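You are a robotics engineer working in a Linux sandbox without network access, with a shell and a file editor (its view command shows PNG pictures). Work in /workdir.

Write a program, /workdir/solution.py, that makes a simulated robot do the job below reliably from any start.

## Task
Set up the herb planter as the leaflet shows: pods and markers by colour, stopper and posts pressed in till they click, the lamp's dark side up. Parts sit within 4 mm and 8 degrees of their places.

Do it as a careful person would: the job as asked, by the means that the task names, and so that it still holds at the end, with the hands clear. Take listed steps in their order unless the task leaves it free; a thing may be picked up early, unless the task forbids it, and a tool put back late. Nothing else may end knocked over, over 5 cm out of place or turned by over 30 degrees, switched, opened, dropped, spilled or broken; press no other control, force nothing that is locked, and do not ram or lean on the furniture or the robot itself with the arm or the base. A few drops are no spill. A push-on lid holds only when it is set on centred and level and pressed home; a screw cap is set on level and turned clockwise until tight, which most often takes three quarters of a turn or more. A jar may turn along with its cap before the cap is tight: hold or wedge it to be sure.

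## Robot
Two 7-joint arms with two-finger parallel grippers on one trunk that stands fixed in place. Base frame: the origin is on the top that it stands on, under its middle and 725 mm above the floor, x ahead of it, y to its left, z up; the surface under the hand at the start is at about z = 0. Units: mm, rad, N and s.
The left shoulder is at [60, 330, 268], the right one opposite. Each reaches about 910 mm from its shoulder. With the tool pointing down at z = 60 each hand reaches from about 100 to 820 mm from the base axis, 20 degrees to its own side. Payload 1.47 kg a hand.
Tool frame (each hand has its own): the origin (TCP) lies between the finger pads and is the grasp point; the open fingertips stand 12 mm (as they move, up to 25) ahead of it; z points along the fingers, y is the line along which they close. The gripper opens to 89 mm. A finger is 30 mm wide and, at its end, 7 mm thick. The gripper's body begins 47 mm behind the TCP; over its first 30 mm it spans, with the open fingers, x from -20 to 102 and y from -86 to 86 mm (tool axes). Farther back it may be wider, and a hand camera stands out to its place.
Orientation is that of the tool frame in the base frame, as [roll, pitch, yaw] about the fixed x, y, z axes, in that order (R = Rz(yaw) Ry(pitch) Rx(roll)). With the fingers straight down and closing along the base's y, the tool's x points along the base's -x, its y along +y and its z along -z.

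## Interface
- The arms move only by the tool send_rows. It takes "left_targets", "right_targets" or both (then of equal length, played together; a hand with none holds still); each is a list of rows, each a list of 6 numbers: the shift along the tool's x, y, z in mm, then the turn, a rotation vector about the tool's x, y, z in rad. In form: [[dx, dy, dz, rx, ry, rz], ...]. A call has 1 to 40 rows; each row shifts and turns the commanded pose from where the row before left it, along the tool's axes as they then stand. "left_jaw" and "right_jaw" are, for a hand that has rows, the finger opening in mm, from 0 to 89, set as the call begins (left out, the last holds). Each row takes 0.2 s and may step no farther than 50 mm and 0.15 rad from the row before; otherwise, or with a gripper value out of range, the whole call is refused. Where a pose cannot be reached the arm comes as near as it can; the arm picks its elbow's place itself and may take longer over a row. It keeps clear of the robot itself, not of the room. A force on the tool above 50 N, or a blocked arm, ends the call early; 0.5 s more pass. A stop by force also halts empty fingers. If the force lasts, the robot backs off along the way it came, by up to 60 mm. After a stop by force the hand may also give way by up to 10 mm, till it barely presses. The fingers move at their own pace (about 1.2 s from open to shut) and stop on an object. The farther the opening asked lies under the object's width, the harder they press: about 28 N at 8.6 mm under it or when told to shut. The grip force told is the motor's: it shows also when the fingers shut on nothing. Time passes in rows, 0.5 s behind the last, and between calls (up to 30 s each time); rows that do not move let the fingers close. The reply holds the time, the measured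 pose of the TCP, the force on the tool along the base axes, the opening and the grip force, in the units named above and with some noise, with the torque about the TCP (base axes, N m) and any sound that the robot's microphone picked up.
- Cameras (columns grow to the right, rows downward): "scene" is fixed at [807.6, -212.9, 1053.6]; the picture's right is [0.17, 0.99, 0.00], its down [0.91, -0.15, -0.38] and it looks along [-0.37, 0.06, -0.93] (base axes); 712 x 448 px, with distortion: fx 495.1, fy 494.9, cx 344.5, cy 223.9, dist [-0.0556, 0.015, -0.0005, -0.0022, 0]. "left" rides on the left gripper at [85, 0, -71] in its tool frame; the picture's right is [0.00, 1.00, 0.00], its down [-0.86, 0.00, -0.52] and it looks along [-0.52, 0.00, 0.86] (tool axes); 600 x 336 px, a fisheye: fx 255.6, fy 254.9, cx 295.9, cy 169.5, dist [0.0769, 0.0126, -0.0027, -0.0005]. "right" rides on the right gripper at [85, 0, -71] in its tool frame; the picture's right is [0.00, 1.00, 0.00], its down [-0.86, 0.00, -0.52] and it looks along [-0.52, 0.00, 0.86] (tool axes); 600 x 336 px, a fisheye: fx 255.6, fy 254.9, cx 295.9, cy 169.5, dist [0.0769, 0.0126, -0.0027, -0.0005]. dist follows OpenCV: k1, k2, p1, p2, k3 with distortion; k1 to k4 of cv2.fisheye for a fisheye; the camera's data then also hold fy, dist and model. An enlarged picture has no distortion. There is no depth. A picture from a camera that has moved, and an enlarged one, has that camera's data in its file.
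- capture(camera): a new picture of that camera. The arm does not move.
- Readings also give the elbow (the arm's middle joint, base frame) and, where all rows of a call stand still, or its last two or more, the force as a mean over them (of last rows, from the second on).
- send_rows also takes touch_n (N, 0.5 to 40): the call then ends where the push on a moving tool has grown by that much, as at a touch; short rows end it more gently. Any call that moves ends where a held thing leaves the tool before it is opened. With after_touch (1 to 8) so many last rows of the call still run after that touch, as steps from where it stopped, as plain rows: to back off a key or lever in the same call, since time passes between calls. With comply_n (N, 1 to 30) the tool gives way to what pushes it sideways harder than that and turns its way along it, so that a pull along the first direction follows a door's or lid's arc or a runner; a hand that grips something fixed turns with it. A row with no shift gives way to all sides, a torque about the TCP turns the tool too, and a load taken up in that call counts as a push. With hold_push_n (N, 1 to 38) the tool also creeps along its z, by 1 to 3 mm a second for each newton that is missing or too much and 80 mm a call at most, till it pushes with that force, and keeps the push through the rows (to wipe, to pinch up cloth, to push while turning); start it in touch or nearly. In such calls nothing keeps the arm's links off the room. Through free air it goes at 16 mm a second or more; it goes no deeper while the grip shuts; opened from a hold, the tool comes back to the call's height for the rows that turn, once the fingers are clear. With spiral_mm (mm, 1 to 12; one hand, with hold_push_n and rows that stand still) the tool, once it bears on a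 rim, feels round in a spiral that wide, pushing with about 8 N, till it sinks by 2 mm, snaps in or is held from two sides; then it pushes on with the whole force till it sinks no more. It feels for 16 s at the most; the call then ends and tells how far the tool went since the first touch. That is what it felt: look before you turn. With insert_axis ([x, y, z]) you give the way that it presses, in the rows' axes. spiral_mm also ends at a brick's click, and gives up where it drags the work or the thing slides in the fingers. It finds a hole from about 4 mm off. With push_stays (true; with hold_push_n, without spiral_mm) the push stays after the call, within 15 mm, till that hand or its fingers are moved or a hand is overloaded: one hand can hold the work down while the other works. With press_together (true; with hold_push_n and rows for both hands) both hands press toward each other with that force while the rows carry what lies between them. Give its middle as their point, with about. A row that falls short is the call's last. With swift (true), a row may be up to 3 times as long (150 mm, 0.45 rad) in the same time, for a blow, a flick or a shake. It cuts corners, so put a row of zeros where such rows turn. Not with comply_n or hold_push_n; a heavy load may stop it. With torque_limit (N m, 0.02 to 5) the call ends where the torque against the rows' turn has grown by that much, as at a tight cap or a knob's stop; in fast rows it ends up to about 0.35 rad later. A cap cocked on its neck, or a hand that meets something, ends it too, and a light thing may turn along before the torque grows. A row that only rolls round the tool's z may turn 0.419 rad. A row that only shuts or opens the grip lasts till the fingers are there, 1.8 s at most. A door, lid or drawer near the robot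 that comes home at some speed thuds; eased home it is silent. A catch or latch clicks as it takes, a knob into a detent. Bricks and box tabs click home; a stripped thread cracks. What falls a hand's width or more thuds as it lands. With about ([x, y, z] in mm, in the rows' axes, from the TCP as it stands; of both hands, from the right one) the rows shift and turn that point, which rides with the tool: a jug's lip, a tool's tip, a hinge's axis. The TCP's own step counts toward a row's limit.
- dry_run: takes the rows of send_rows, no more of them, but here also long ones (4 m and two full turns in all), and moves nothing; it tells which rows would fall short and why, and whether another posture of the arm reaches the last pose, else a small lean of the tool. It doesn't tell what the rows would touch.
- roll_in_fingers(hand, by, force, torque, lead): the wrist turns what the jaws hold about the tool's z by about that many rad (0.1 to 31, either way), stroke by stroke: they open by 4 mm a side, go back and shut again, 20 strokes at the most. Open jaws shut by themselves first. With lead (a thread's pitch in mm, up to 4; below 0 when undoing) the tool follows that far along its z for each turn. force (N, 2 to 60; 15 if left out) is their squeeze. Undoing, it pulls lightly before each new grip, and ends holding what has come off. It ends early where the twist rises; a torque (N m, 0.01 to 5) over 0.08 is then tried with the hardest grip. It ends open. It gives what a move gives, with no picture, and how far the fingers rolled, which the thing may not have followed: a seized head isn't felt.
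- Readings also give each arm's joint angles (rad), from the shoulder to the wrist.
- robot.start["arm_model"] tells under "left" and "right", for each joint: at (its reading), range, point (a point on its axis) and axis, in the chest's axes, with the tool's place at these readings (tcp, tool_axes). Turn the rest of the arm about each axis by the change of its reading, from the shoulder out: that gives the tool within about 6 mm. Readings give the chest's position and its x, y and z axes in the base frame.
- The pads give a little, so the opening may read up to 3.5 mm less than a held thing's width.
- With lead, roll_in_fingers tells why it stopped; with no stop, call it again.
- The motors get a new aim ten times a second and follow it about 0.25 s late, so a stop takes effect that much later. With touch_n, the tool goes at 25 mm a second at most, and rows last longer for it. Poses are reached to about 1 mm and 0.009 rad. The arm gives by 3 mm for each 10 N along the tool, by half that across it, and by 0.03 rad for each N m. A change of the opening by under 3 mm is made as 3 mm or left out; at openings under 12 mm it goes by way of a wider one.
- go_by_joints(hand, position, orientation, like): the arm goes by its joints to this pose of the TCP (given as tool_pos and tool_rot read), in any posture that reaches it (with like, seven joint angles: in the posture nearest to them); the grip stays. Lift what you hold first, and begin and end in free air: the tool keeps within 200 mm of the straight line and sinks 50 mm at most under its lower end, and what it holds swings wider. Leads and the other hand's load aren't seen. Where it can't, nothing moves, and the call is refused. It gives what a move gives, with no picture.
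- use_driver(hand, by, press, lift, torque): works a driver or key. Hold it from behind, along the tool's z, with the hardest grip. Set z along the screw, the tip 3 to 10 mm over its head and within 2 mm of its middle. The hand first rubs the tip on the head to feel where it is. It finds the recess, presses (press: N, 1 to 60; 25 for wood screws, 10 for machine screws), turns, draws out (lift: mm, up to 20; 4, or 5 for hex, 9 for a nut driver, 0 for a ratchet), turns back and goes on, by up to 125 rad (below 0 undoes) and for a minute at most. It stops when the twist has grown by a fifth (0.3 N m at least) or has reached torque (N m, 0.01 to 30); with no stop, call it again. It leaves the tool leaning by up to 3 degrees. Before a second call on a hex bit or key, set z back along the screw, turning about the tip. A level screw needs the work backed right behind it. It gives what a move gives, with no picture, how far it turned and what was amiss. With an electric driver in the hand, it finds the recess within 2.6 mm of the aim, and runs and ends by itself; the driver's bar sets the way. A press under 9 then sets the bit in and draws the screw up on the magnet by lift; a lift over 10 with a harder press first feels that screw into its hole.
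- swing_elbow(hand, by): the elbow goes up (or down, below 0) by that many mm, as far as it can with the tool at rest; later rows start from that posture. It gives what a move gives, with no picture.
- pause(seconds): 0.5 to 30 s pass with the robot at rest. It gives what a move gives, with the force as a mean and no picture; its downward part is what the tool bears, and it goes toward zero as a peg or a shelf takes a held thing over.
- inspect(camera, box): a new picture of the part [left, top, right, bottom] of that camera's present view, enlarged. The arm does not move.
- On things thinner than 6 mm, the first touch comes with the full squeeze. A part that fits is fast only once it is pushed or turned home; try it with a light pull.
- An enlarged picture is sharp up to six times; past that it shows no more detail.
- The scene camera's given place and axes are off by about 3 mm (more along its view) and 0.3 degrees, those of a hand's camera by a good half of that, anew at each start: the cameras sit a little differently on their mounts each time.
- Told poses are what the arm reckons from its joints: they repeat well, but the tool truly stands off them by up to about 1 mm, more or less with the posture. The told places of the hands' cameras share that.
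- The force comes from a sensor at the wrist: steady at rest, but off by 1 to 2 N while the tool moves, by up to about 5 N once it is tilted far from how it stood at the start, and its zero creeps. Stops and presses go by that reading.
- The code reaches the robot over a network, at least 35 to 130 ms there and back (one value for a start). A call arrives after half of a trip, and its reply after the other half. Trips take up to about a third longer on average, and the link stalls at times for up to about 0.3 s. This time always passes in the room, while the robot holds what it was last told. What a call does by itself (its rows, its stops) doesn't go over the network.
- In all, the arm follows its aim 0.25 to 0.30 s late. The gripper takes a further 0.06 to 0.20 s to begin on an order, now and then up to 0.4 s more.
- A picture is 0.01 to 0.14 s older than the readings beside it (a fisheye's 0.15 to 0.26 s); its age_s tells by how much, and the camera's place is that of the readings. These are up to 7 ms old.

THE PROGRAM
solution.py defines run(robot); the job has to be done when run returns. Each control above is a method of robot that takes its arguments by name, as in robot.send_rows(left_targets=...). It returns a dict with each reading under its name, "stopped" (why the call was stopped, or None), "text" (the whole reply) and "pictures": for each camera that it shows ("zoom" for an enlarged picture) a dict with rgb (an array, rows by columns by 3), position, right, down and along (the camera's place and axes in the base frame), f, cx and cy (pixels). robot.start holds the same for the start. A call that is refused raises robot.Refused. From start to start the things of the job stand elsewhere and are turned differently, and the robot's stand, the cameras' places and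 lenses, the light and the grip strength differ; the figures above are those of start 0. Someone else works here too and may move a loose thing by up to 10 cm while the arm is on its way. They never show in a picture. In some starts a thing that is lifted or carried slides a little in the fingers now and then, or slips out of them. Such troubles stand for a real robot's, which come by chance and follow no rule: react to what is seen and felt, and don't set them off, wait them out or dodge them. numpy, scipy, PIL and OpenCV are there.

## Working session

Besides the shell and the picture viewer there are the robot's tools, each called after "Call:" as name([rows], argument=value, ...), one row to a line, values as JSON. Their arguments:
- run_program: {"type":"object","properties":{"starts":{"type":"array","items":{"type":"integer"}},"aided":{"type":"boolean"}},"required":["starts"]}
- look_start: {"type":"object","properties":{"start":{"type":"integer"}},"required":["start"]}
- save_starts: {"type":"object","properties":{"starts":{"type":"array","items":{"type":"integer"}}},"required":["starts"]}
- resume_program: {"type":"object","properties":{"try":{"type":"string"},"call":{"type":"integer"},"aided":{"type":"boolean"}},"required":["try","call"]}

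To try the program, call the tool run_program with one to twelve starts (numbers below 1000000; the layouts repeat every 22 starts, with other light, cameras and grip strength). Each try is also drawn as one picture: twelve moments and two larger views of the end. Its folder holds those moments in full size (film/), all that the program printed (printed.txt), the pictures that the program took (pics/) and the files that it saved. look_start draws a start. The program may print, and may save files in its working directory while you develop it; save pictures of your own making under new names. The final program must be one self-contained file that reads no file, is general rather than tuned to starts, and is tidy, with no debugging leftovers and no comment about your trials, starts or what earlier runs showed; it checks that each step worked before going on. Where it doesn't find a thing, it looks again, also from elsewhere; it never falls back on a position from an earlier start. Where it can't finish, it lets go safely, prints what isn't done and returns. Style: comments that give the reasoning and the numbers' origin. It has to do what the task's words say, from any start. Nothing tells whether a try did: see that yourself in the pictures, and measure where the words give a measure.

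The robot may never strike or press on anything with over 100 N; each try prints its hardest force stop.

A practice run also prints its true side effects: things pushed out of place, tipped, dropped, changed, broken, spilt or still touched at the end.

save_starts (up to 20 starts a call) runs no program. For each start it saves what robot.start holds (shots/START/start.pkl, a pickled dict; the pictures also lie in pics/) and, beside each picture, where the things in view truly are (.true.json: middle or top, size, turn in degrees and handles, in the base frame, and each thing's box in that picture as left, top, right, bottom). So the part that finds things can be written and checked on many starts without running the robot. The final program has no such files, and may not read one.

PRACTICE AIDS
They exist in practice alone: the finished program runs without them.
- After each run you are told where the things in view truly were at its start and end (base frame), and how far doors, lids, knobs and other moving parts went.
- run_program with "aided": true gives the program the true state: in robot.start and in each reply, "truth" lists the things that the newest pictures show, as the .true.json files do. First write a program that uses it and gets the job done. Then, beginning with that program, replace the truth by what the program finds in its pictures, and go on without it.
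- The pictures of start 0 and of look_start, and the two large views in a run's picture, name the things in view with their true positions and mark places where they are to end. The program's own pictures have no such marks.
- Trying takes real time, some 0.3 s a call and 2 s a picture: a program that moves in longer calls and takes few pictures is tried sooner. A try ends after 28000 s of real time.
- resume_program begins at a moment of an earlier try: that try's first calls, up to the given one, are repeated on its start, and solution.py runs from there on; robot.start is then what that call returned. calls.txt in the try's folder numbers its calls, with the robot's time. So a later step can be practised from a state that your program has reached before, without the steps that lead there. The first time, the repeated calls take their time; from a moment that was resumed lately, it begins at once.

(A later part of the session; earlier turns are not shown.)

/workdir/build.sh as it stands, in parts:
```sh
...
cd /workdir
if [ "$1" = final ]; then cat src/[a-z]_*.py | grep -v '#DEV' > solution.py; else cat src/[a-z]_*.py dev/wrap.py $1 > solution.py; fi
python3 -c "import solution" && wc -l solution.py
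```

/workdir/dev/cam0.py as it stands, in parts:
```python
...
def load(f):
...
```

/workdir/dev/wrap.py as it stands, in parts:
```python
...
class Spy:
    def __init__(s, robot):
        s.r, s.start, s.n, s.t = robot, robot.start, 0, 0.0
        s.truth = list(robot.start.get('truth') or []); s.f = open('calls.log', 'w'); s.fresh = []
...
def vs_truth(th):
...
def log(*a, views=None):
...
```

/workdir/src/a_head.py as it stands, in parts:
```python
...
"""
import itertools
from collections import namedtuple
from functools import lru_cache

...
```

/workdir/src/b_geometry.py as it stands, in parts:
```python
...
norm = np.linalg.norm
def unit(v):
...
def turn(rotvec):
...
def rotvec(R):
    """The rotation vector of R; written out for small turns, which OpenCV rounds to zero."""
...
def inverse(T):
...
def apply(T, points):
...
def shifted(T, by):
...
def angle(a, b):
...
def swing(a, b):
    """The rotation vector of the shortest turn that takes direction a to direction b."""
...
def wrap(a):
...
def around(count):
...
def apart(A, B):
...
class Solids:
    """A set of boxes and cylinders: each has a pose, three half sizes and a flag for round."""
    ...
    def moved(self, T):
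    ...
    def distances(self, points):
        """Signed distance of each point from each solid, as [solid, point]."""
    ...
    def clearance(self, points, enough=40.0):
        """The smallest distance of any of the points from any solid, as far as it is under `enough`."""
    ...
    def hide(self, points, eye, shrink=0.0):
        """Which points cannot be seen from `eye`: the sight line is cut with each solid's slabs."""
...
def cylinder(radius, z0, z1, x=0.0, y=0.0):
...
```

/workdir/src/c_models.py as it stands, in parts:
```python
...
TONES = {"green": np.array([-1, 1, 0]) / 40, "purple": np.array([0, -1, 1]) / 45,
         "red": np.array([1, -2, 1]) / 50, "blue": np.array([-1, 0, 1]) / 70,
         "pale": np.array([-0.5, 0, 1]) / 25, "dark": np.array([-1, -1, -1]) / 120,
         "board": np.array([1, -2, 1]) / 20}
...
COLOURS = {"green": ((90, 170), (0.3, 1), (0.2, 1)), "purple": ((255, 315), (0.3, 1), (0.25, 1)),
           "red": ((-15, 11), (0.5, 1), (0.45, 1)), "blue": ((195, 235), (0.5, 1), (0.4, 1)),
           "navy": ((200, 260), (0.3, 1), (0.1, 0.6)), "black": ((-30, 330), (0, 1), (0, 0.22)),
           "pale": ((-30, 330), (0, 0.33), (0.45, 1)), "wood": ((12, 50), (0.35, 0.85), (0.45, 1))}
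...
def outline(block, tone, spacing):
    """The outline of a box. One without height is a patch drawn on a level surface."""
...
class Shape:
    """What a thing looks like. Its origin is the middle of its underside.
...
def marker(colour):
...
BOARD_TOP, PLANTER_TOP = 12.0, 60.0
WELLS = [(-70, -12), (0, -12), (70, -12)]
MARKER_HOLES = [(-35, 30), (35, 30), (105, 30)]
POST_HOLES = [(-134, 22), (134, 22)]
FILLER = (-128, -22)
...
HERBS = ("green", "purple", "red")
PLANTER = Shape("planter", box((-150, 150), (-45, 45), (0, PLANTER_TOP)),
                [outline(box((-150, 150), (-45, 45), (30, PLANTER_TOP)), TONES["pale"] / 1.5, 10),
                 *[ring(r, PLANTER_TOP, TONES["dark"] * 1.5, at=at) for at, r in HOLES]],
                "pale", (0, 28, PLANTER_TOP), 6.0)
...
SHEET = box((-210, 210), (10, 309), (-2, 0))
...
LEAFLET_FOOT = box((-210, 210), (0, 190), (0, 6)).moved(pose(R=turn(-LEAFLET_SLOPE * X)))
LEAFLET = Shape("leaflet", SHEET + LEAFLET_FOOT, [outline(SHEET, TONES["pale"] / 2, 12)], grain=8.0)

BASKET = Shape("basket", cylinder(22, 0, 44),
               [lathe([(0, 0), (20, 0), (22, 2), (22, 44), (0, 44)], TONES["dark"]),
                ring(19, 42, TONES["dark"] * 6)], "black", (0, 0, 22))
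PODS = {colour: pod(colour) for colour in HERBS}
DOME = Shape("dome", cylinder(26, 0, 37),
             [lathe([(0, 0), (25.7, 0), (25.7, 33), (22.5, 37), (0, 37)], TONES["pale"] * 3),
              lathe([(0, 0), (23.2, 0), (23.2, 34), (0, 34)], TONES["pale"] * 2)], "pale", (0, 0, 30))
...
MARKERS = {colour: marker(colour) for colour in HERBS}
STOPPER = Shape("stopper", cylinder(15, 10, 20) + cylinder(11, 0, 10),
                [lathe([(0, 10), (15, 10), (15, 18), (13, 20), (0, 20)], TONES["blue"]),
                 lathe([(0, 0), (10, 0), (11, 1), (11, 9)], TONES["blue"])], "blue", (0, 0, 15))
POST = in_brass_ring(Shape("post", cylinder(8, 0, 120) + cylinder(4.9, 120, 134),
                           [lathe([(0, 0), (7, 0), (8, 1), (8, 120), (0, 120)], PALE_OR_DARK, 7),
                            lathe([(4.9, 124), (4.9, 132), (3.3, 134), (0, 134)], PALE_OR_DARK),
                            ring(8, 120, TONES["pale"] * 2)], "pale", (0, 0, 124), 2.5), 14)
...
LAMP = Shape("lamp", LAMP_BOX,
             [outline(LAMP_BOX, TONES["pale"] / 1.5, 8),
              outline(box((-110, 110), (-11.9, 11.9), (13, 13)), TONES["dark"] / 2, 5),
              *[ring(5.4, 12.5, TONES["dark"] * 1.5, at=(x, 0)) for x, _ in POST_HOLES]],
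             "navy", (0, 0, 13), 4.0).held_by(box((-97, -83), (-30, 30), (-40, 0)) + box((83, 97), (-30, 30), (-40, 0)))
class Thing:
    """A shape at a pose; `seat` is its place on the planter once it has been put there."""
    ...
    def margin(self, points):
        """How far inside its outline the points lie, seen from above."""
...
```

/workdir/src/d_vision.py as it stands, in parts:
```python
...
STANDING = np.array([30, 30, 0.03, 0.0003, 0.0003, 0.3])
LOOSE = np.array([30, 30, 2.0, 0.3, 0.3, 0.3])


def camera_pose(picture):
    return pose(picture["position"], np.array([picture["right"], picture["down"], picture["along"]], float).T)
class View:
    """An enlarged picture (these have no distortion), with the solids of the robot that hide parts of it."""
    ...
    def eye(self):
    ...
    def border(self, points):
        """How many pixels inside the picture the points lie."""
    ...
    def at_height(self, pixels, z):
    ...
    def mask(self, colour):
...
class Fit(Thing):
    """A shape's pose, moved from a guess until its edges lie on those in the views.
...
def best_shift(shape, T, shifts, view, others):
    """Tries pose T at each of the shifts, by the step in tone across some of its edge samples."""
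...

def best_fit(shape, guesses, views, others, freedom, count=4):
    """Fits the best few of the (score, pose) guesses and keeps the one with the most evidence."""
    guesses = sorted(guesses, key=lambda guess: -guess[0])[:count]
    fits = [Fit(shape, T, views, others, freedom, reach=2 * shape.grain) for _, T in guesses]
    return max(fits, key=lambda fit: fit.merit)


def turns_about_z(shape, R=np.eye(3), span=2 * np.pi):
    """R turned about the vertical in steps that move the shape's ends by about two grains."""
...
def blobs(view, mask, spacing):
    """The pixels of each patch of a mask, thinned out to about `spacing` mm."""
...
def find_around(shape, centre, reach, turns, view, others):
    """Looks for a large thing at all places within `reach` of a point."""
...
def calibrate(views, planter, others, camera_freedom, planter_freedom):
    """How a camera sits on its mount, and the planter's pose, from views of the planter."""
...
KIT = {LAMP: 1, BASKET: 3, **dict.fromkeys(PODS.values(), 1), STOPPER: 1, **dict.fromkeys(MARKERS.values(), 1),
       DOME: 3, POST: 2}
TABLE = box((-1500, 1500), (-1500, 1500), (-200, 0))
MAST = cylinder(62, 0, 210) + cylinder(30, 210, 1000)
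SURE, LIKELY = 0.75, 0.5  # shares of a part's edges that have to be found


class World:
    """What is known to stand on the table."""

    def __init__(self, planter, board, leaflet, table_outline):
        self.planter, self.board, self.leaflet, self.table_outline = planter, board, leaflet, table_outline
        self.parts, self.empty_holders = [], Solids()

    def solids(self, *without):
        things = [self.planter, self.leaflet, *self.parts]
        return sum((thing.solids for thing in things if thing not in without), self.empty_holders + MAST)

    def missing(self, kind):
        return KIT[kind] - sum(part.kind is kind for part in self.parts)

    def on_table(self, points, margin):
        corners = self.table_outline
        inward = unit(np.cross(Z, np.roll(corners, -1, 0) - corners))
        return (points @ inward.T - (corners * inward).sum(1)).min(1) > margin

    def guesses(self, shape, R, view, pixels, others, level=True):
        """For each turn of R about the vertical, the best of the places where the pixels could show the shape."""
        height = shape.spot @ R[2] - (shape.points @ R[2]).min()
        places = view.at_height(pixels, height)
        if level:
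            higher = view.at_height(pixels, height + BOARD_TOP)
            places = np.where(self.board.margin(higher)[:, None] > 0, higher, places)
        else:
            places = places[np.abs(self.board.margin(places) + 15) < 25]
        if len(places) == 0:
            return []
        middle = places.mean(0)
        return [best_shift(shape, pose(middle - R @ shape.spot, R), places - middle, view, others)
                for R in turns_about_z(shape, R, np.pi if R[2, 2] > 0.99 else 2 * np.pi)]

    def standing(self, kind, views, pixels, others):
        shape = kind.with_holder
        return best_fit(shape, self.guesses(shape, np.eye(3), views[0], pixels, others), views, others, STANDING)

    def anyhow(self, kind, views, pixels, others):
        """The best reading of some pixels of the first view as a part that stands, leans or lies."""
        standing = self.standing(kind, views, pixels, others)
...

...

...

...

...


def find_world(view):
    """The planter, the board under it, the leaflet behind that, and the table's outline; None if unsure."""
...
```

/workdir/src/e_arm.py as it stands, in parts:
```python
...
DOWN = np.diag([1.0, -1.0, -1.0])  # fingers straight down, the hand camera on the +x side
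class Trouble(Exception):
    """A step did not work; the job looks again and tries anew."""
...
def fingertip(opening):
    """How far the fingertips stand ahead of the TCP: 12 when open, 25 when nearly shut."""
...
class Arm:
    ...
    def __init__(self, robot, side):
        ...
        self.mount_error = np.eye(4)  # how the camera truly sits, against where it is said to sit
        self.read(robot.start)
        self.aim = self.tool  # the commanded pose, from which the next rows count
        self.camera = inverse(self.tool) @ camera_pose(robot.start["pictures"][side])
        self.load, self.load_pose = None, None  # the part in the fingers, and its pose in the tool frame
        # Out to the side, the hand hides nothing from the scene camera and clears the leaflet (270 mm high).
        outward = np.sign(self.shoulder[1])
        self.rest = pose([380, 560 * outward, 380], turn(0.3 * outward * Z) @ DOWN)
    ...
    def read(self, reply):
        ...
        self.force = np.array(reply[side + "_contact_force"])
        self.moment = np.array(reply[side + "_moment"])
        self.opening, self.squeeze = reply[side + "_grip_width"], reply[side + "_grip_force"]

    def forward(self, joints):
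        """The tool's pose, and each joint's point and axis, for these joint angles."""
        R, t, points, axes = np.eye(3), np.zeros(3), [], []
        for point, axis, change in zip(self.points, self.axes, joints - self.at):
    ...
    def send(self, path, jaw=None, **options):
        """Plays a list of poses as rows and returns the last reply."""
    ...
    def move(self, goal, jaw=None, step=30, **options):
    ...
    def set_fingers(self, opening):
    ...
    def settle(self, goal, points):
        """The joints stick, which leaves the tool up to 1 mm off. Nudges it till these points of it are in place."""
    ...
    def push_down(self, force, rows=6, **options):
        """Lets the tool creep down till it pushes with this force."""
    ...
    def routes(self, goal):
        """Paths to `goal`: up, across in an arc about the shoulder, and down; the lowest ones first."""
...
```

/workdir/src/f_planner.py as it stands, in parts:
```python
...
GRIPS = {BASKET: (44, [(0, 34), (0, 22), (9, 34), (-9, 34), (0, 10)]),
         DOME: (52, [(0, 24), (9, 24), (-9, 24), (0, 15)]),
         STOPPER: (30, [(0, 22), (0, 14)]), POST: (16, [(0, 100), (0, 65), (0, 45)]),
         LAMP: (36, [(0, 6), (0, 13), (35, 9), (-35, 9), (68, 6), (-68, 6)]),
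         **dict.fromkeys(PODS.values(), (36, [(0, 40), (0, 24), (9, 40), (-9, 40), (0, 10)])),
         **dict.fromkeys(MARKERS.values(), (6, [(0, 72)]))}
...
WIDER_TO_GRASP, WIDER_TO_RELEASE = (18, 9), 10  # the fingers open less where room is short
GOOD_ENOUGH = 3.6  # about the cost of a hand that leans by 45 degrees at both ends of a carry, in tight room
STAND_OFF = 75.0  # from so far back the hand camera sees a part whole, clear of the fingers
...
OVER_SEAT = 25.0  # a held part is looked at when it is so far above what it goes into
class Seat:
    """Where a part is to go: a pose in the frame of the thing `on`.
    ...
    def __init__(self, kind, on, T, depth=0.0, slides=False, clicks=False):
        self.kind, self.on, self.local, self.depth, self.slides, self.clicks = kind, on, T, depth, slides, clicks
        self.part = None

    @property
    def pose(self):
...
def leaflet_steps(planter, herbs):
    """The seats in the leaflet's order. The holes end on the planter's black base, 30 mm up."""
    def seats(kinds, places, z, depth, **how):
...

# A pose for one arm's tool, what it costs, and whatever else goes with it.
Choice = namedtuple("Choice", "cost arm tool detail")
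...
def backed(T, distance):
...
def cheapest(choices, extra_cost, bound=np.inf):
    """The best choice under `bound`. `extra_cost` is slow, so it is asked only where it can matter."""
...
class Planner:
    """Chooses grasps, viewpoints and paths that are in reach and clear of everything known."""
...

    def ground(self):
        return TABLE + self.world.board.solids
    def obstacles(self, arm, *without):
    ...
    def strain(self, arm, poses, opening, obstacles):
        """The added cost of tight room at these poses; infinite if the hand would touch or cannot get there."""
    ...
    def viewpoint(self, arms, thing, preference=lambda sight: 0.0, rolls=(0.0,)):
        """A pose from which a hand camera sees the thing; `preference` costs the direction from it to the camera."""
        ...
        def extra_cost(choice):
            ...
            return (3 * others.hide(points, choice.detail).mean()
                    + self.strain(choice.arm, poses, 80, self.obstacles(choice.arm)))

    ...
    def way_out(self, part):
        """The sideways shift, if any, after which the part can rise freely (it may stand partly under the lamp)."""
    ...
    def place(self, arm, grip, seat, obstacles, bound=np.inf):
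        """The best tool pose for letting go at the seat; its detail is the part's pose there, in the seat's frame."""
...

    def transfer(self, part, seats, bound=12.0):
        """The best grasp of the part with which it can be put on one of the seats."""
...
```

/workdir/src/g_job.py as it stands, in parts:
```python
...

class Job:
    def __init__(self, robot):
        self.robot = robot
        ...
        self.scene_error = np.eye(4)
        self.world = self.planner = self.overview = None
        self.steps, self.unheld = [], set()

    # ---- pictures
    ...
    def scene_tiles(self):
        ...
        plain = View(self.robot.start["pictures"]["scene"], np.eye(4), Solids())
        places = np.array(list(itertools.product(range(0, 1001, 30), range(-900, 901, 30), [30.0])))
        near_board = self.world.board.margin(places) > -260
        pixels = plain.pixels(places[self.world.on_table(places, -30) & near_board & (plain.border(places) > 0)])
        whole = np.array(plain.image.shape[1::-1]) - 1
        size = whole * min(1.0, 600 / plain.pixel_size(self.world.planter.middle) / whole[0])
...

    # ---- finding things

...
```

View /workdir/tmp/o.png

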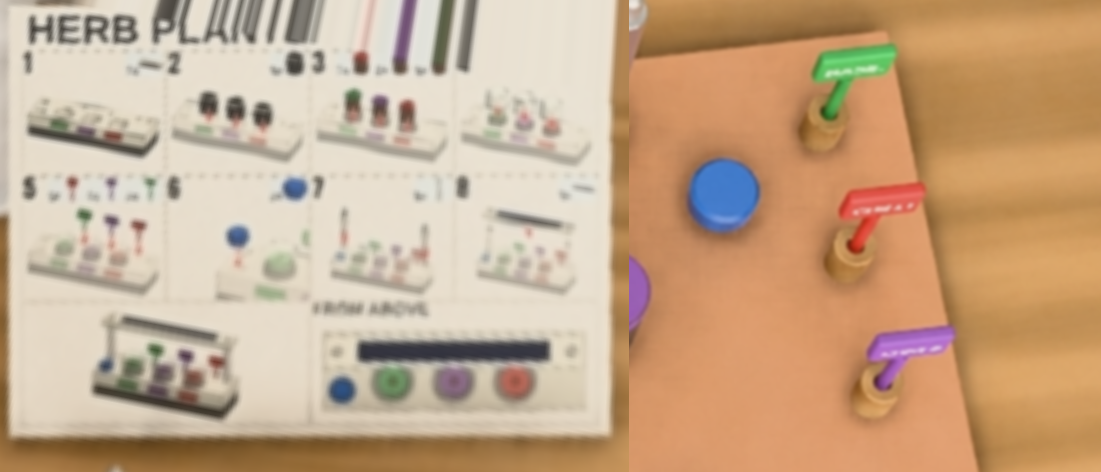

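```bash
cd /workdir && cp -r src tmp/src_010 && python3 - <<'EOF'
import re
def sub(f,a,b,n=1):
    s=open(f).read(); assert s.count(a)>=1,(f,a); open(f,'w').write(s.replace(a,b) if n==0 else s.replace(a,b,n))
f='src/c_models.py'
sub(f,'''LEAFLET = Shape("leaflet", SHEET + LEAFLET_FOOT, [outline(SHEET, TONES["pale"] / 2, 12)], grain=8.0)
''','''LEAFLET = Shape("leaflet", SHEET + LEAFLET_FOOT, [outline(SHEET, TONES["pale"] / 2, 12)], grain=8.0)
PATCH = Shape("patch of the table", cylinder(110, 0, 30), [np.zeros((0, 7, 3))], grain=12.0)  # fills a hand's view
''')
f='src/d_vision.py'
sub(f,'''LOOSE = np.array([30, 30, 2.0, 0.3, 0.3, 0.3])
''','''LOOSE = np.array([30, 30, 2.0, 0.3, 0.3, 0.3])
FREE = np.array([30, 30, 30, 0.3, 0.3, 0.3])
UNMOVED = np.array([1.5, 1.5, 0.7, 0.002, 0.002, 0.01])
''')
s=open(f).read()
s=s[:s.index('class World:')]+'''class World:
    """What is known to stand on the table."""

    def __init__(self, planter, board, leaflet, table_outline):
        self.planter, self.board, self.leaflet, self.table_outline = planter, board, leaflet, table_outline
        self.parts, self.empty_holders = [], Solids()
        self.vanished = []  # parts that were not where they should have been
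        self.dropped = set()  # kinds of which one has left the fingers, and may now lie anywhere

    def solids(self, *without):
        things = [self.planter, self.leaflet, *self.parts]
        return sum((thing.solids for thing in things if thing not in without), self.empty_holders + MAST)

    def missing(self, kind):
        return KIT[kind] - sum(part.kind is kind for part in self.parts)

    def forget(self, part):
        self.parts.remove(part)
        self.vanished.append(part)

    def move_planter(self, T):
        self.planter.pose = T
        for part in self.parts:
            if part.seat:
                part.pose = part.seat.pose

    def on_table(self, points, margin):
        corners = self.table_outline
        inward = unit(np.cross(Z, np.roll(corners, -1, 0) - corners))
        return (points @ inward.T - (corners * inward).sum(1)).min(1) > margin

    def work_area(self):
        """Points 30 mm apart, just above the board and the table round it."""
        places = np.array(list(itertools.product(range(0, 1001, 30), range(-900, 901, 30), [30.0])))
        return places[self.on_table(places, -30) & (self.board.margin(places) > -260)]

    def places(self, kind, view, pixels, height):
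        """The points that the pixels show, if they lie at this height above whatever a part can rest on."""
        places = view.at_height(pixels, height)
        for support in [self.board] + [self.planter] * (kind in self.dropped):
            higher = view.at_height(pixels, height + support.pose[2, 3] + support.shape.size[2])
            places = np.where(support.margin(higher)[:, None] > 0, higher, places)
        return places

    def guesses(self, shape, R, view, pixels, others, level=True):
        """For each turn of R about the vertical, the best of the places where the pixels could show the shape."""
        height = shape.spot @ R[2] - (shape.points @ R[2]).min()
        if level:
            places = self.places(shape.bare, view, pixels, height)
        else:
            places = view.at_height(pixels, height)
            places = places[np.abs(self.board.margin(places) + 15) < 25]
        if len(places) == 0:
            return []
        middle = places[np.argmin(norm(places - places.mean(0), axis=1))]
        return [best_shift(shape, pose(middle - R @ shape.spot, R), places - middle, view, others)
                for R in turns_about_z(shape, R, np.pi if R[2, 2] > 0.99 else 2 * np.pi)]

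    def standing(self, kind, views, pixels, others):
        shape = kind.with_holder
        return best_fit(shape, self.guesses(shape, np.eye(3), views[0], pixels, others), views, others, STANDING)

    def anyhow(self, kind, views, pixels, others):
        """The best reading of some pixels of the first view as a part that stands, leans or lies."""
        standing = self.standing(kind, views, pixels, others)
        squat = kind.with_holder is kind
        if not squat and kind not in self.dropped:  # any long edge would pass for a lying post
            return standing
        tilts = (0, np.pi / 2, np.pi) if squat else (0,) if kind is LAMP else (np.pi / 2,)
        guesses = [guess for tilt in tilts for guess in self.guesses(kind, turn(tilt * X), views[0], pixels, others)]
        if squat:  # half on the board, half on the table
            guesses += self.guesses(kind, turn(0.38 * X), views[0], pixels, others, level=False)
        loose = best_fit(kind, guesses, views, others, LOOSE, 10)
        nearly_standing = loose.tilt < 0.15 and abs(loose.middle[2] - standing.middle[2]) < 4
        return standing if standing.merit > loose.merit - (20 if nearly_standing else 4) else loose

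    def unexplained(self, kind, view, pixels, others):
        """Those of the pixels that lie over the table, in reach, and do not show a known thing."""
        places = self.places(kind, view, pixels, kind.spot[2] - kind.with_holder.points[:, 2].min())
        keep = self.on_table(places, -60) & (norm(places, axis=1) < 1150)
        keep[keep] = ~(others + view.robot_solids).hide(places[keep], view.eye, shrink=-3.0)
        return pixels[keep]

    def patches(self, kind, views):
        """The patches in a part's colour, each from a view that shows it well; large ones are cut up."""
        for view in views:
            for pixels in blobs(view, view.mask(kind.colour), kind.grain):
                pixels = self.unexplained(kind, view, pixels, self.solids())
                if len(pixels) < 6:
                    continue
                places = view.at_height(pixels, BOARD_TOP + kind.spot[2]) - (kind.spot - kind.middle)
                central = view.border(places) >= np.max([other.border(places) for other in views], 0)
                cells = (places - places.min(0))[:, :2] // max(90, kind.size[0]) @ [1, 100]
                for cell in np.unique(cells[central]):
                    yield view, pixels[cells == cell]

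    def search(self, views, disproved=()):
        """Adds the missing parts that the views show: first those that surely stand, then the others."""
        for read, enough in ((self.standing, SURE), (self.anyhow, LIKELY)):
            for kind in filter(self.missing, KIT):
                found = [(read(kind, [view], pixels, self.solids()), view, pixels)
                         for view, pixels in self.patches(kind, views)]
                while found and self.missing(kind):
                    found.sort(key=lambda entry: entry[0].merit + 0.2 * entry[0].samples)  # half hidden ones last
                    part, view, pixels = found.pop()
                    if (part.share < enough or part.samples < 24 + 12 * min(part.tilt, 1)
                            or any(old.kind is kind and norm(old.middle - part.middle) < 10 for old in disproved)):
                        continue
                    if self.solids().clearance(apply(part.pose, 0.8 * kind.points + 0.2 * kind.middle)) > 0:
                        self.parts.append(part)
                        rest = self.unexplained(kind, view, pixels, self.solids())
                        if len(rest) >= 6:
                            found.append((read(kind, [view], rest, self.solids()), view, rest))

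    def update(self, whole, tiles, held):
        """Follows the planter if it has moved, drops the parts that are gone and seeks the missing ones."""
        planter, others = self.planter, self.solids(self.planter)
        if Fit(PLANTER, planter.pose, tiles, others, UNMOVED).share < SURE:
            found = find_around(PLANTER, planter.pose[:3, 3], 130, turns_about_z(PLANTER), whole, Solids())
            if found.merit > Fit(PLANTER, planter.pose, [whole], Solids(), UNMOVED).merit + 5:
                self.move_planter(found.pose)
        for part in [part for part in self.parts if not part.seat and part not in held]:
            found = Fit(part.shape, part.pose, tiles, self.solids(part), UNMOVED)
            if found.samples >= 24 and found.share < LIKELY:
                self.parts.remove(part)
        self.search(tiles, disproved=self.vanished)


'''+s[s.index('def find_world'):]+'''def read_leaflet(leaflet, view):
    """The herbs' colours, counted from the stopper, in the panel "from above" at the sheet's lower right."""
    panel = np.stack(np.meshgrid(np.arange(10, 200.0), np.arange(20, 85.0), [0.0]), -1)[:, :, 0]
    picture = view.colours(apply(leaflet.pose, panel))
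    hue, saturation, brightness = cv2.split(cv2.cvtColor(picture / np.percentile(picture, 80, (0, 1)).astype(np.float32),
                                                         cv2.COLOR_RGB2HSV))  # with the paper taken as white
    along = {}
    for colour in ("blue", *HERBS):
        low, high = COLOURS[colour][0]
        shown = ((hue - low) % 360 < high - low) & (saturation > 0.15) & (brightness > 0.5)
        if shown.sum() < 60:  # each disc covers about 300 square mm
            return None
        along[colour] = np.median(panel[shown, 0])
    return sorted(HERBS, key=lambda herb: abs(along[herb] - along["blue"]))


def lettering(marker, view):
    """How much the white letters stand out on the side of a marker that is turned to the camera (0 to 1)."""
    side = np.sign((view.eye - marker.middle) @ marker.pose[:3, 1])
    face = np.stack(np.meshgrid(np.arange(-11, 11, 0.5), [2.4 * side], np.arange(65, 75, 0.5)), -1)[0]
    colours = view.colours(apply(marker.pose, face))
    return np.ptp(np.percentile(colours.min(2) / (colours.max(2) + 1), [15, 93]))


'''
open(f,'w').write(s)
sub(f,'''DOME: 3, POST: 2}''','''POST: 2, DOME: 3}''')
sub(f,'''POST: 2, DOME: 3}''','''DOME: 3, POST: 2}''')
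f='src/e_arm.py'
sub(f,'''        self.read(robot.start)
''','''        self.clicks = 0
        self.read(robot.start)
''')
sub(f,'''        self.moment = np.array(reply[side + "_moment"])
''','')
sub(f,'''reply[side + "_grip_force"]
''','''reply[side + "_grip_force"]
        self.clicks += len(re.findall("heard:.*(snap|click)", reply["text"]))
        if self.load:
            self.load.pose = self.tool @ self.load_pose
''')
sub(f,'''        self.load, self.load_pose = None, None  # the part in the fingers, and its pose in the tool frame
''','')
sub(f,'''        self.clicks = 0
''','''        self.load, self.load_pose = None, None  # the part in the fingers, and its pose in the tool frame
        self.clicks = 0  # how many it has heard
''')
sub('src/a_head.py','import itertools\n','import itertools\nimport re\n')
f='src/f_planner.py'
sub(f,'''        self.part = None
''','''        self.part, self.clicked, self.done = None, False, False
''')
s=open(f).read()
a=s.index('    """The seats in the leaflet'); b=s.index("# A pose for one arm's tool")
s=s[:a]+'''    """The seats in the leaflet's order. The planter's holes are 32 mm deep, the filler's 8 mm."""
    def seats(kinds, places, z, depth, **how):
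        return [Seat(kind, planter, pose([*at, z]), depth, **how) for kind, at in zip(kinds, places)]

    return (seats([BASKET] * 3, WELLS, 28, 32, slides=True)
            + seats([PODS[herb] for herb in herbs], WELLS, 32, 40, slides=True)  # on the basket's floor
            + seats([DOME] * 3, WELLS, PLANTER_TOP, 20)
            + seats([MARKERS[herb] for herb in herbs], MARKER_HOLES, 28, 32)
            + seats([STOPPER], [FILLER], 52, 8, clicks=True)
            + seats([POST] * 2, POST_HOLES, 28, 32, clicks=True)
            + seats([LAMP], [np.mean(POST_HOLES, 0)], 148, 14))  # on the posts' shoulders


'''+s[b:]
open(f,'w').write(s)

f='src/g_job.py'
s=open(f).read()
head=s[:s.index('    # ---- finding things')]
head=head.replace('''class Job:
    def __init__''','''ATTEMPTS = 7  # at each step


class Job:
    def __init__''').replace('''        self.world = self.planner = self.overview = None
        self.steps, self.unheld = [], set()
''','''        self.world = self.planner = None
        self.steps = []
        self.origin = None  # the seat from which the part in the hand was taken
''').replace('''        places = np.array(list(itertools.product(range(0, 1001, 30), range(-900, 901, 30), [30.0])))
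        near_board = self.world.board.margin(places) > -260
        pixels = plain.pixels(places[self.world.on_table(places, -30) & near_board & (plain.border(places) > 0)])
''','''        places = self.world.work_area()
        pixels = plain.pixels(places[plain.border(places) > 0])
''')
open(f,'w').write(head+'''    def view_from_near(self, thing, margin, preference=lambda sight: 0.0):
        """Takes a free hand to where it sees the thing well, and returns its view; None if there is no such place."""
        choice = self.planner.viewpoint([arm for arm in self.arms if not arm.load], thing, preference)
        if not choice.arm:
            return None
        with self.planner.trying(choice):
            self.go(choice.arm, choice.tool, WIDE)
        return self.close_up(choice.arm, thing, margin)

    def views_from_two_sides(self, part):
        """One picture cannot tell a part's height; two can, if they are taken some 45 degrees apart."""
        face = part.pose[:3, 1] * (part.kind in MARKERS.values())
        first = self.view_from_near(part, 25, lambda sight: 4 * max(0.0, 0.7 * norm(face) - abs(sight @ face)))
        if first is None:
            raise Trouble(f"no view of the {part.kind.name}")
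        second = self.view_from_near(part, 25, lambda sight: 3 * max(0.0, 0.8 - angle(sight, first.eye - part.middle)))
        return [first, second or first]

    # ---- finding things

    def survey(self):
        """Finds everything, reads the leaflet, and learns how the cameras truly sit."""
        for arm in self.arms:  # nothing is known yet, so the hands first rise above whatever may stand there
            arm.move(shifted(arm.aim, max(0.0, arm.rest[2, 3] - arm.aim[2, 3]) * Z), step=48)
            arm.send(next(arm.routes(arm.rest)))
            arm.aim = arm.rest
            self.raise_elbow(arm)
        world = find_world(self.whole_scene())
        if world is None:
            raise Trouble("the planter is not to be seen")
        self.world, self.planner = world, Planner(world, self.arms)
        for arm in self.arms:
            self.calibrate_hand(arm)
            self.park(arm)
        whole, *tiles = scene = [self.whole_scene(), *self.scene_tiles()]
        self.scene_error, _ = calibrate(scene, world.planter.pose, Solids(), [3, 3, 5] + [0.005] * 3,
                                        [0.3] * 3 + [0.001] * 3)
        for thing in (world.board, world.leaflet):
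            thing.pose = Fit(thing.shape, thing.pose, scene, world.planter.solids, STANDING, reach=14).pose
        world.search(tiles)
        log('survey', report(self), self.scene_error[:3, 3], views=scene)  #DEV
        self.sweep(whole.eye)
        herbs = read_leaflet(world.leaflet, whole)
        if herbs is None:
            panel = Thing(PATCH, world.leaflet.pose @ pose([105, 50, 0]))
            herbs = read_leaflet(world.leaflet, self.view_from_near(panel, 0) or whole)
        log('leaflet', herbs)  #DEV
        if herbs is None:
            raise Trouble("the leaflet cannot be read")
        self.planner.unseen = Solids()
        self.steps = leaflet_steps(world.planter, herbs)

    def calibrate_hand(self, arm):
        """Seen with the wrist at three rolls, the planter stays in one place only if the camera's place is right."""
        world, rolls, views = self.world, (-1.4, 0.0, 1.4), []
        choice = self.planner.viewpoint([arm], world.planter, rolls=rolls)
        if choice.arm:
            for roll in rolls:
                self.go(arm, choice.tool @ pose(R=turn(roll * Z)), WIDE)
                views.append(self.close_up(arm, world.planter, 10))
            rough = Fit(PLANTER, world.planter.pose, views, Solids(), STANDING, reach=14).pose
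            mount_error, T = calibrate(views, rough, world.solids(world.planter), [1.7] * 3 + [0.003] * 3, STANDING)
            shares = [Fit(PLANTER, T, [view], Solids(), UNMOVED).share for view in views]
            log('calib', arm.side, mount_error[:3, 3], np.array(shares), vs_truth(Thing(PLANTER, T)))  #DEV
            if min(shares) < 0.35:
                raise Trouble("the planter is not where it was seen")
            arm.mount_error, world.planter.pose = mount_error, T

    def look_again(self):
        """After trouble: finds out what the hands still hold and where everything is now."""
        for arm in self.arms:
            if arm.load and not self.still_holds(arm):
                self.world.dropped.add(arm.load.kind)
                self.world.forget(arm.load)
                arm.load = None
                arm.move(backed(arm.aim, 30), WIDER_TO_GRASP[0] + GRIPS[self.world.vanished[-1].kind][0])
            self.park(arm)
        whole, tiles = self.whole_scene(), self.scene_tiles()
        self.world.update(whole, tiles, [arm.load for arm in self.arms])
        log('again', report(self), views=[whole, *tiles])  #DEV
        self.sweep(whole.eye)

    def sweep(self, scene_eye):
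        """Seeks missing parts with the hand cameras: first where they were last and where the scene camera is blind."""
        world = self.world
        places = world.work_area()
        places = places[world.solids().distances(places).min(0) > 5]
        urge = (1 + 10.0 * world.solids().hide(places, scene_eye)) * np.exp(np.minimum(world.board.margin(places), 0) / 100)
        for part in world.vanished[-1:]:
            urge += 30 * np.exp(-norm((places - part.middle)[:, :2], axis=1) / 80)
        neighbours = norm(places[:, None] - places, axis=2) < 80
        for _ in range(14):
            if not any(map(world.missing, KIT)):
                break
            best = np.argmax(neighbours @ urge)
            urge[neighbours[best]] *= 0.3
            view = self.view_from_near(Thing(PATCH, pose(places[best] * [1, 1, 0])), 40)
            if view:
                world.search([view])
                log('sweep', places[best], report(self), views=[view])  #DEV
                urge[(view.border(places) > 40) & ~(world.solids() + view.robot_solids).hide(places, view.eye)] *= 0.2

    def measure(self, part, views):
        """Updates a loose part's pose from hand views of where it was last seen."""
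        world, kind, others = self.world, part.kind, self.world.solids(part)
        steps = np.arange(-30, 31, kind.grain)
        pixels = views[0].pixels(apply(part.pose, kind.spot) + np.array(list(itertools.product(steps, steps, [0]))))
        found = world.anyhow(kind, views, pixels, others)
        if len(views) > 1 and kind in world.dropped:  # it may have come to rest on anything
            anywhere = best_fit(kind, [(0, part.pose), (0, found.pose)], views, others, FREE)
            found = anywhere if anywhere.merit > found.merit + 0.1 * found.samples else found
        log('measure', kind.name, found, 'moved', found.middle - part.middle, vs_truth(found), views=views)  #DEV
        if found.share < DOUBTFUL:
            world.forget(part)
            raise Trouble(f"the {kind.name} is no longer where it was")
        turned = found.pose[:3, 0] @ part.pose[:3, 0] < 0  # its outline is the same from both sides
        part.shape, part.pose = found.shape, found.pose @ pose(R=turn(turned * np.pi * Z))

    def study(self, part):
        """Measures a part from two sides, and finds out on which side a marker has its name."""
        views = self.views_from_two_sides(part)
        self.measure(part, views)
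        if part.kind in MARKERS.values():
            view = max(views, key=lambda view: abs(unit(view.eye - part.middle) @ part.pose[:3, 1]))
            sees_front = (view.eye - part.middle) @ part.pose[:3, 1] < 0
            if sees_front != (lettering(part, view) > 0.15):
                part.pose = part.pose @ pose(R=turn(np.pi * Z))
            log('letters', lettering(part, view), unit(view.eye - part.middle) @ part.pose[:3, 1], vs_truth(part))  #DEV
        return views

    def measure_planter(self, arm, settled=True):
        planter = self.world.planter
        view = self.close_up(arm, planter, 5, settled)
        found = Fit(PLANTER, planter.pose, [view], self.world.solids(planter), UNMOVED)
        log('planter', found, found.middle - planter.middle, vs_truth(found), views=[view])  #DEV
        if found.samples >= 20:
            if found.share < LIKELY:
                raise Trouble("the planter is no longer where it was")
            self.world.move_planter(found.pose)

    # ---- taking a part

    def fetch(self, seat):
        """Picks up a part for the seat. Returns the arm that has it and the seat to take it to."""
        world, studied = self.world, {}
        parts = [part for part in world.parts if part.kind is seat.kind and not part.seat]
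        if not parts:
            raise Trouble(f"no {seat.kind.name} is to be found")

        def needs_study(part):
            return part not in studied and (part.tilt > 0.02 or part.kind in world.dropped.union(MARKERS.values()))

        part = min(parts, key=lambda part: part.tilt)
        for _ in range(7):
            if needs_study(part):
                studied[part] = self.study(part)
            choice = self.planner.next_move(parts, seat)
            if not choice.arm:
                raise Trouble(f"no way to take the {seat.kind.name} to its place")
            arm, (part, target, opening) = choice.arm, choice.detail
            log('plan', arm.side, choice.cost, choice.tool[:3, 3], choice.tool[:3, 2], opening, 'direct' if target is seat else 'STAGE')  #DEV
            if needs_study(part):
                continue
            with self.planner.trying(choice):
                self.go(arm, backed(choice.tool, STAND_OFF), opening)
                planned = Thing(part.shape, part.pose)
                self.measure(part, [self.close_up(arm, part, 25), *studied.get(part, [])])
                change = rotvec(part.pose[:3, :3] @ planned.pose[:3, :3].T)
                if part.kind.is_round:
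                    change = swing(planned.pose[:3, 2], part.pose[:3, 2])
                if norm(part.middle - planned.middle) < 5 and norm(change) < 0.12:  # else the grasp is planned anew
                    self.grasp(arm, part, pose(part.middle, turn(change)) @ shifted(choice.tool, -planned.middle))
                    return arm, target
        raise Trouble(f"the {seat.kind.name} does not stay in its place")

    def grasp(self, arm, part, tool):
        world, kind, width = self.world, part.kind, GRIPS[part.kind][0]

        def give_up(reason):
            arm.move(backed(tool, STAND_OFF), step=20)
            raise Trouble(reason)

        arm.move(backed(tool, 45))
        if arm.move(tool, touch_n=5)["stopped"]:
            give_up(f"the fingers met something beside the {kind.name}")
        arm.settle(tool, [10 * Z])
        view = self.close_up(arm, part, 10)
        last_look = Fit(part.shape, part.pose, [view], world.solids(part), UNMOVED)
        log('last', last_look, last_look.middle - part.middle, views=[view])  #DEV
        if last_look.share < 0.25 and last_look.samples >= 24:
            give_up(f"the {kind.name} is not between the fingers")
        arm.set_fingers(max(0, width - 12))  # 8.6 mm under its width give the full squeeze
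        log('grip', arm.opening, arm.squeeze, arm.force)  #DEV
        if not -4.5 < arm.opening - width < 2:
            arm.set_fingers(width + WIDER_TO_RELEASE)
            give_up(f"the fingers did not close on the {kind.name}")
        shift = self.planner.way_out(part)
        in_holder = part.shape is not kind
        self.origin = Seat(kind, world.board, inverse(world.board.pose) @ part.pose, 20.0 * in_holder * (kind is not LAMP))
        if in_holder:
            world.empty_holders += kind.holder.moved(part.pose)
        # The pads centre the part and turn it square to themselves.
        held = inverse(arm.tool) @ part.pose
        middle, axis = apply(held, kind.middle) * [1, 0, 1], unit(held[:3, 2] * [1, 0, 1])
        across = Y if held[1, 1] >= 0 else -Y
        R = np.array([np.cross(across, axis), across, axis]).T
        arm.load, arm.load_pose, part.shape = part, pose(middle - R @ kind.middle, R), kind
        if shift.any():
            arm.move(shifted(tool, shift + 0.7 * Z), step=6)
        if arm.move(shifted(tool, shift + 35 * Z), step=12)["stopped"]:
            raise Trouble(f"the {kind.name} did not come up")

    def still_holds(self, arm):
        arm.read(self.robot.pause(seconds=0.6))
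        return arm.squeeze > 8 and arm.opening > 1.5

    def measure_load(self, arm):
        """Updates the pose of the part in the fingers, and tells whether it has slid."""
        part, kind = arm.load, arm.load.kind
        if not self.still_holds(arm):
            raise Trouble(f"the {kind.name} has slipped out")
        view, pads = self.close_up(arm, part, 20, settled=True), backed(arm.tool, -12)
        found = Fit(kind, part.pose, [view], Solids(), [0.3, 0.2, 0.3, 0.003, 0.015, 0.003], pads, 3)
        # Between the pads it can only shift along them and turn about the line that joins them.
        steps = np.arange(-20, 21, 2.0)
        shifts = np.array(list(itertools.product(steps, [0], steps + 8))) @ pads[:3, :3].T
        guesses = [best_shift(kind, pads @ pose(R=turn(a * Y)) @ inverse(pads) @ part.pose, shifts, view, Solids())
                   for a in np.arange(-0.6, 0.61, 0.06)]
        slid = best_fit(kind, guesses, [view], Solids(), [5, 0.2, 5, 0.003, 0.1, 0.003], frame=pads)
        log('load', found, vs_truth(part), '| slid', slid, (slid.middle - part.middle) @ pads[:3, :3], angle(slid.pose[:3, 2], part.pose[:3, 2]), views=[view])  #DEV
        has_slid = slid.share > max(DOUBTFUL, found.share + 0.12)
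        part.pose = slid.pose if has_slid else found.pose
        arm.load_pose = inverse(arm.tool) @ part.pose
        return has_slid

    # ---- putting it in

    def carry(self, arm, wanted):
        """Brings the part over the wanted seat or, if it cannot go in as it is held, over a free spot.

        Returns that seat and the part's pose in it at which to let go.
        """
        part, planner = arm.load, self.planner
        for _ in range(3):
            for seat in (wanted, *planner.rests(part, np.eye(3)) * (part.kind.with_holder is part.kind), self.origin):
                choice = planner.place(arm, inverse(arm.load_pose), seat, planner.obstacles(arm))
                if choice.arm:
                    break
            else:
                raise Trouble(f"no way to put the {part.kind.name} down")
            with planner.trying(choice):
                self.go(arm, shifted(choice.tool, (seat.depth + OVER_SEAT - choice.detail[2, 3]) * Z))
            if not self.measure_load(arm):
                break
        return seat, choice.detail

    def insert(self, arm, seat, end):
        """Lowers the part into the seat by feel, till it has the pose `end` there, and lets go."""
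        part, clicks = arm.load, arm.clicks

        def tool_at(height):
            return shifted(seat.pose @ end @ inverse(arm.load_pose), (height - end[2, 3]) * Z)

        def height():
            return part.pose[2, 3] - seat.pose[2, 3]

        def lower():
            """Down to where a sliding part is let go, else till it bears; the arm gives by 2 mm under 7 N."""
            way = (end[2, 3] or -7) - height()
            return arm.move(shifted(arm.aim, way * Z), step=3, touch_n=7 if seat.depth else 3)["stopped"]

        on_planter = seat.on is self.world.planter
        if on_planter:
            self.measure_planter(arm)
        arm.move(tool_at(seat.depth + 5), step=10)
        arm.settle(tool_at(seat.depth + 5), apply(arm.load_pose, np.outer([-0.45, 0.45], part.kind.size * X)))
        bears = lower()
        log('down', end[2, 3], height(), bears is not None, arm.force, vs_truth(part))  #DEV
        for _ in range(2):  # a dome can catch twice, on the pod and on the basket
            if seat.depth and height() > end[2, 3] + 2.5 and self.still_holds(arm):
                arm.push_down(8, 2, spiral_mm=4)
                log('spiral', height(), arm.force, (inverse(seat.pose) @ part.pose)[:3, 3])  #DEV
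                bears = lower()
        try:
            if self.still_holds(arm):
                if on_planter:
                    self.measure_planter(arm)
                if not (bears or end[2, 3]) or height() > (seat.depth - 4 if seat.depth else 8):
                    raise Trouble(f"the {part.kind.name} does not go in")
                for force in (20, 37, 37) * seat.clicks:  # a post slides in the fingers till it meets the palm
                    if arm.clicks == clicks:
                        arm.push_down(force)
                        log('press', force, height(), arm.force, vs_truth(part))  #DEV
        except Trouble:
            arm.move(tool_at(seat.depth + OVER_SEAT), step=10)
            raise
        seat.clicked = arm.clicks > clicks
        arm.load, part.pose = None, seat.pose
        if on_planter:
            part.seat, seat.part = seat, part
        arm.set_fingers(GRIPS[part.kind][0] + WIDER_TO_RELEASE)
        arm.move(backed(arm.aim, STAND_OFF), step=20)

    def press(self, seat):
        """Presses on the part in the seat with shut fingers: till it clicks, or just lightly to free a jam."""
        choice = self.planner.press(seat)
        if not choice.arm:
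            raise Trouble(f"no way to press the {seat.kind.name}")
        arm, clicks = choice.arm, choice.arm.clicks
        with self.planner.trying(choice):
            self.go(arm, shifted(choice.tool, (seat.depth + 10) * Z), 0)
            arm.set_fingers(0)
            arm.move(shifted(choice.tool, -3 * Z), step=3, touch_n=6)
            if seat.clicks and apart(arm.tool, choice.tool) < 4:
                arm.push_down(38, 10)
            log('fingerpress', arm.tool[2, 3] - choice.tool[2, 3], arm.force)  #DEV
            arm.move(shifted(choice.tool, STAND_OFF * Z), step=20)
        seat.clicked |= arm.clicks > clicks

    def sits_right(self, seat, views):
        """Whether the views show the part home. Its hole leaves it little play, so mainly the height is in doubt."""
        part = seat.part
        guesses = [(0, shifted(seat.pose, z * Z)) for z in (0, 5, 10, 20)]
        found = best_fit(part.kind, guesses, views, self.world.solids(part), [0.5, 0.5, 3, 0.03, 0.03, 0.2])
        off = inverse(seat.pose) @ found.pose
        turned = angle(off[:3, 2], Z) if part.kind.is_round else norm(rotvec(off[:3, :3]))
        log('check', found, off[:3, 3], turned, vs_truth(Thing(part.kind, seat.pose)), views=views)  #DEV
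        return found.share > 0.3 and norm(off[:2, 3]) < 3 and off[2, 3] < 3 and turned < 0.11

    def fill(self, seat):
        """Does one step of the leaflet, and checks it."""
        for _ in range(4):  # the part may have to be put down and taken anew on the way
            if not seat.part:
                holding = [(arm, seat) for arm in self.arms if arm.load]
                arm, target = holding[0] if holding else self.fetch(seat)
                self.insert(arm, *self.carry(arm, target))
                if seat.part and seat.clicked >= seat.clicks:
                    seat.done = self.sits_right(seat, [self.close_up(arm, seat.part, 15)])
        part = seat.part
        if not part:
            raise Trouble(f"the {seat.kind.name} cannot be held so that it goes in")
        if not seat.done and seat.clicked >= seat.clicks:
            seat.done = self.sits_right(seat, self.views_from_two_sides(part))
        if not seat.done:
            self.press(seat)
            if not self.sits_right(seat, self.views_from_two_sides(part)):
                part.seat = seat.part = None
                self.world.dropped.add(part.kind)
                raise Trouble(f"the {part.kind.name} does not sit right")
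            if seat.clicks and not seat.clicked:
                raise Trouble(f"the {part.kind.name} has not clicked")
            seat.done = True

    def withdraw(self):
        """Puts back what a hand still holds, and takes the hands away."""
        for arm in self.arms:
            if arm.load and self.still_holds(arm):
                self.insert(arm, *self.carry(arm, self.origin))
            self.park(arm)

    def insist(self, step, *arguments):
        """Runs a step, after trouble again with a new look round; tells whether it came to its end."""
        for attempt in range(ATTEMPTS):
            try:
                if attempt and self.steps:
                    self.look_again()
                step(*arguments)
                return True
            except (Trouble, self.robot.Refused) as trouble:
                print(f"Setback: {trouble}.")
                log('TROUBLE', trouble)  #DEV
        return False


def run(robot):
    job = Job(robot)
    if not job.insist(job.survey):
        print("Not done: all steps, as the things could not be made out.")
        return
    for seat in job.steps:
        log('=====', seat.kind.name)  #DEV
        if not job.insist(job.fill, seat):
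            break
    job.insist(job.withdraw)
    left = [seat.kind.name for seat in job.steps if not seat.done]
    print(f"Not done: {', '.join(left)}." if left else "The planter is set up.")
''')
sub('src/d_vision.py',"SURE, LIKELY = 0.75, 0.5 ","SURE, LIKELY, DOUBTFUL = 0.75, 0.5, 0.4 ")
sub('src/d_vision.py',"def best_fit(shape, guesses, views, others, freedom, count=4):","def best_fit(shape, guesses, views, others, freedom, count=4, frame=None):")
sub('src/d_vision.py',"Fit(shape, T, views, others, freedom, reach=2 * shape.grain)","Fit(shape, T, views, others, freedom, frame, 2 * shape.grain)")
f='src/f_planner.py'
sub(f,"GOOD_ENOUGH = 3.6","WIDE = 80  # so far apart, the fingers hide little from the hand camera\nGOOD_ENOUGH = 3.6")
sub(f,"poses, 80, self","poses, WIDE, self")
sub(f,'''    def ground(self):''','''    @contextmanager
    def trying(self, choice):
        """A choice that ends in trouble is remembered, so that another one is tried next time."""
        self.failed.append(choice)
        yield
        self.failed.pop()

    def ground(self):''')
sub(f,'''    def transfer(self''','''    def press(self, seat):
        """The best tool pose at which the shut fingertips bear on the top of the part in the seat."""
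        aside = 8.0 * (seat.kind is BASKET)  # so that they meet its rim
        top = apply(seat.pose, [0, 0, seat.kind.size[2]])
        poses = [pose(top, turn(yaw * Z) @ DOWN) @ pose([aside, 0, -fingertip(0)]) for yaw in around(24)]
        choices = [self.choice(arm, T, 0.3 * (arm.aim is arm.rest)) for arm in self.arms for T in poses]
        return cheapest(choices, lambda choice: self.strain(choice.arm, [choice.tool], 0,
                                                            self.obstacles(choice.arm, seat.part)))

    def transfer(self''')
sub('src/a_head.py','from functools','from contextlib import contextmanager\nfrom functools')
f='dev/wrap.py'
sub(f,"s.r, s.start, s.n, s.t = robot, robot.start, 0, 0.0","s.r, s.start, s.n, s.t = robot, robot.start, 0, 0.0; s.Refused = robot.Refused")
EOF
./build.sh; cat > tmp/u2.py <<'EOF'
exec(open('/workdir/tmp/lib.py').read())
for i in range(40):
    S=pickle.load(open(f'shots/{i}/start.pkl','rb')); v=View(undist(S['pictures']['scene']),np.eye(4),Solids())
    if i==0: print(S.keys())
    if i%4: continue
    W=find_world(v)
    print(i, W and (read_leaflet(W.leaflet,v), round(W.leaflet.share,2)))
EOF
python3 tmp/u2.py; sed -n 1,30p tmp/t4.py
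```

```text
1796 solution.py
dict_keys(['stopped', 'text', 'time_s', 'left_tool_pos', 'left_tool_rot', 'left_contact_force', 'left_moment', 'left_grip_width', 'left_grip_force', 'left_joint angles', 'left_elbow', 'right_tool_pos', 'right_tool_rot', 'right_contact_force', 'right_moment', 'right_grip_width', 'right_grip_force', 'right_joint angles', 'right_elbow', 'chest position', 'chest axes', 'pictures', 'arm_model'])
0 (['green', 'purple', 'red'], np.float64(0.82))
4 (['green', 'purple', 'red'], np.float64(0.57))
8 (['green', 'purple', 'red'], np.float64(0.65))
12 (['green', 'purple', 'red'], np.float64(0.77))
16 (['green', 'purple', 'red'], np.float64(0.72))
20 (['green', 'purple', 'red'], np.float64(0.78))
24 (['green', 'purple', 'red'], np.float64(0.68))
28 (['green', 'purple', 'red'], np.float64(0.77))
32 (None, np.float64(0.73))
36 (['green', 'purple', 'red'], np.float64(0.84))
from lib import *
from tab import things
ims=[];bc=[]
for k in (0,1,3,4,9,14,16,17,18,19,20,21):
    fs=sorted(glob.glob(f'runs/009_start{k}/pics/*.png')); sc=loadpic([f for f in fs if 'scene' in f][1])
    tiles=[p for p in map(loadpic,[f for f in fs if 'zoom' in f][:12]) if p['rgb'].shape[1]==712]
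    truth=things(k); t0=time.time()
    ov=View(undist(sc),np.eye(4),Solids()); V=[View(p,np.eye(4),Solids()) for p in tiles]
    Pt=true_pose([t for t in truth if t['name']=='herb planter'][0])
    E,_=calibrate([ov]+V,Pt,Solids(),[3,3,5]+[.005]*3,[.1]*3+[.001]*3)
    W=find_world(ov); t1=time.time()
    W.search(V,())
    print(k,report(W,truth),np.diff([t0,t1,time.time()]).round(1))
    for t in truth:
        if 'post' in t['name'] and min([norm(p.middle-t['centre']) for p in W.parts])>5:
            T=true_pose(t); v=max(V,key=lambda v:v.border(T[:3,3])); f=Fit(POST.with_holder,T,[v],W.planter.solids,STANDING); u=v.pixels(apply(f.pose,POST.spot)).astype(int)
            print('   true post',f.share,f.samples,v.mask('pale')[u[1]-12:u[1]+12,u[0]-12:u[0]+12].sum(),v.border(apply(f.pose,POST.spot)))
    W.parts=[p for p in W.parts if p.kind is not POST]
    F=sorted([W.standing(POST,[v],px,W.solids()) for v,px in W.patches(POST,V)],key=lambda f:-f.merit)
    print('      ',[(int(apply(inverse(W.board.pose),f.middle)[0]),round(float(f.share),2),f.samples) for f in F if f.samples>24][:6])
    ims.append(draw(ov,[(t.shape,t.pose) for t in W.parts+[W.board]])); bc.append([[ov]+V,W.board.pose,W.solids()])
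    pickle.dump(dict(leaflet=W.leaflet.pose,board=W.board.pose,table=W.table_outline),open(f'tmp/fix{k}.pkl','wb'))
mont(ims,3,640)
```

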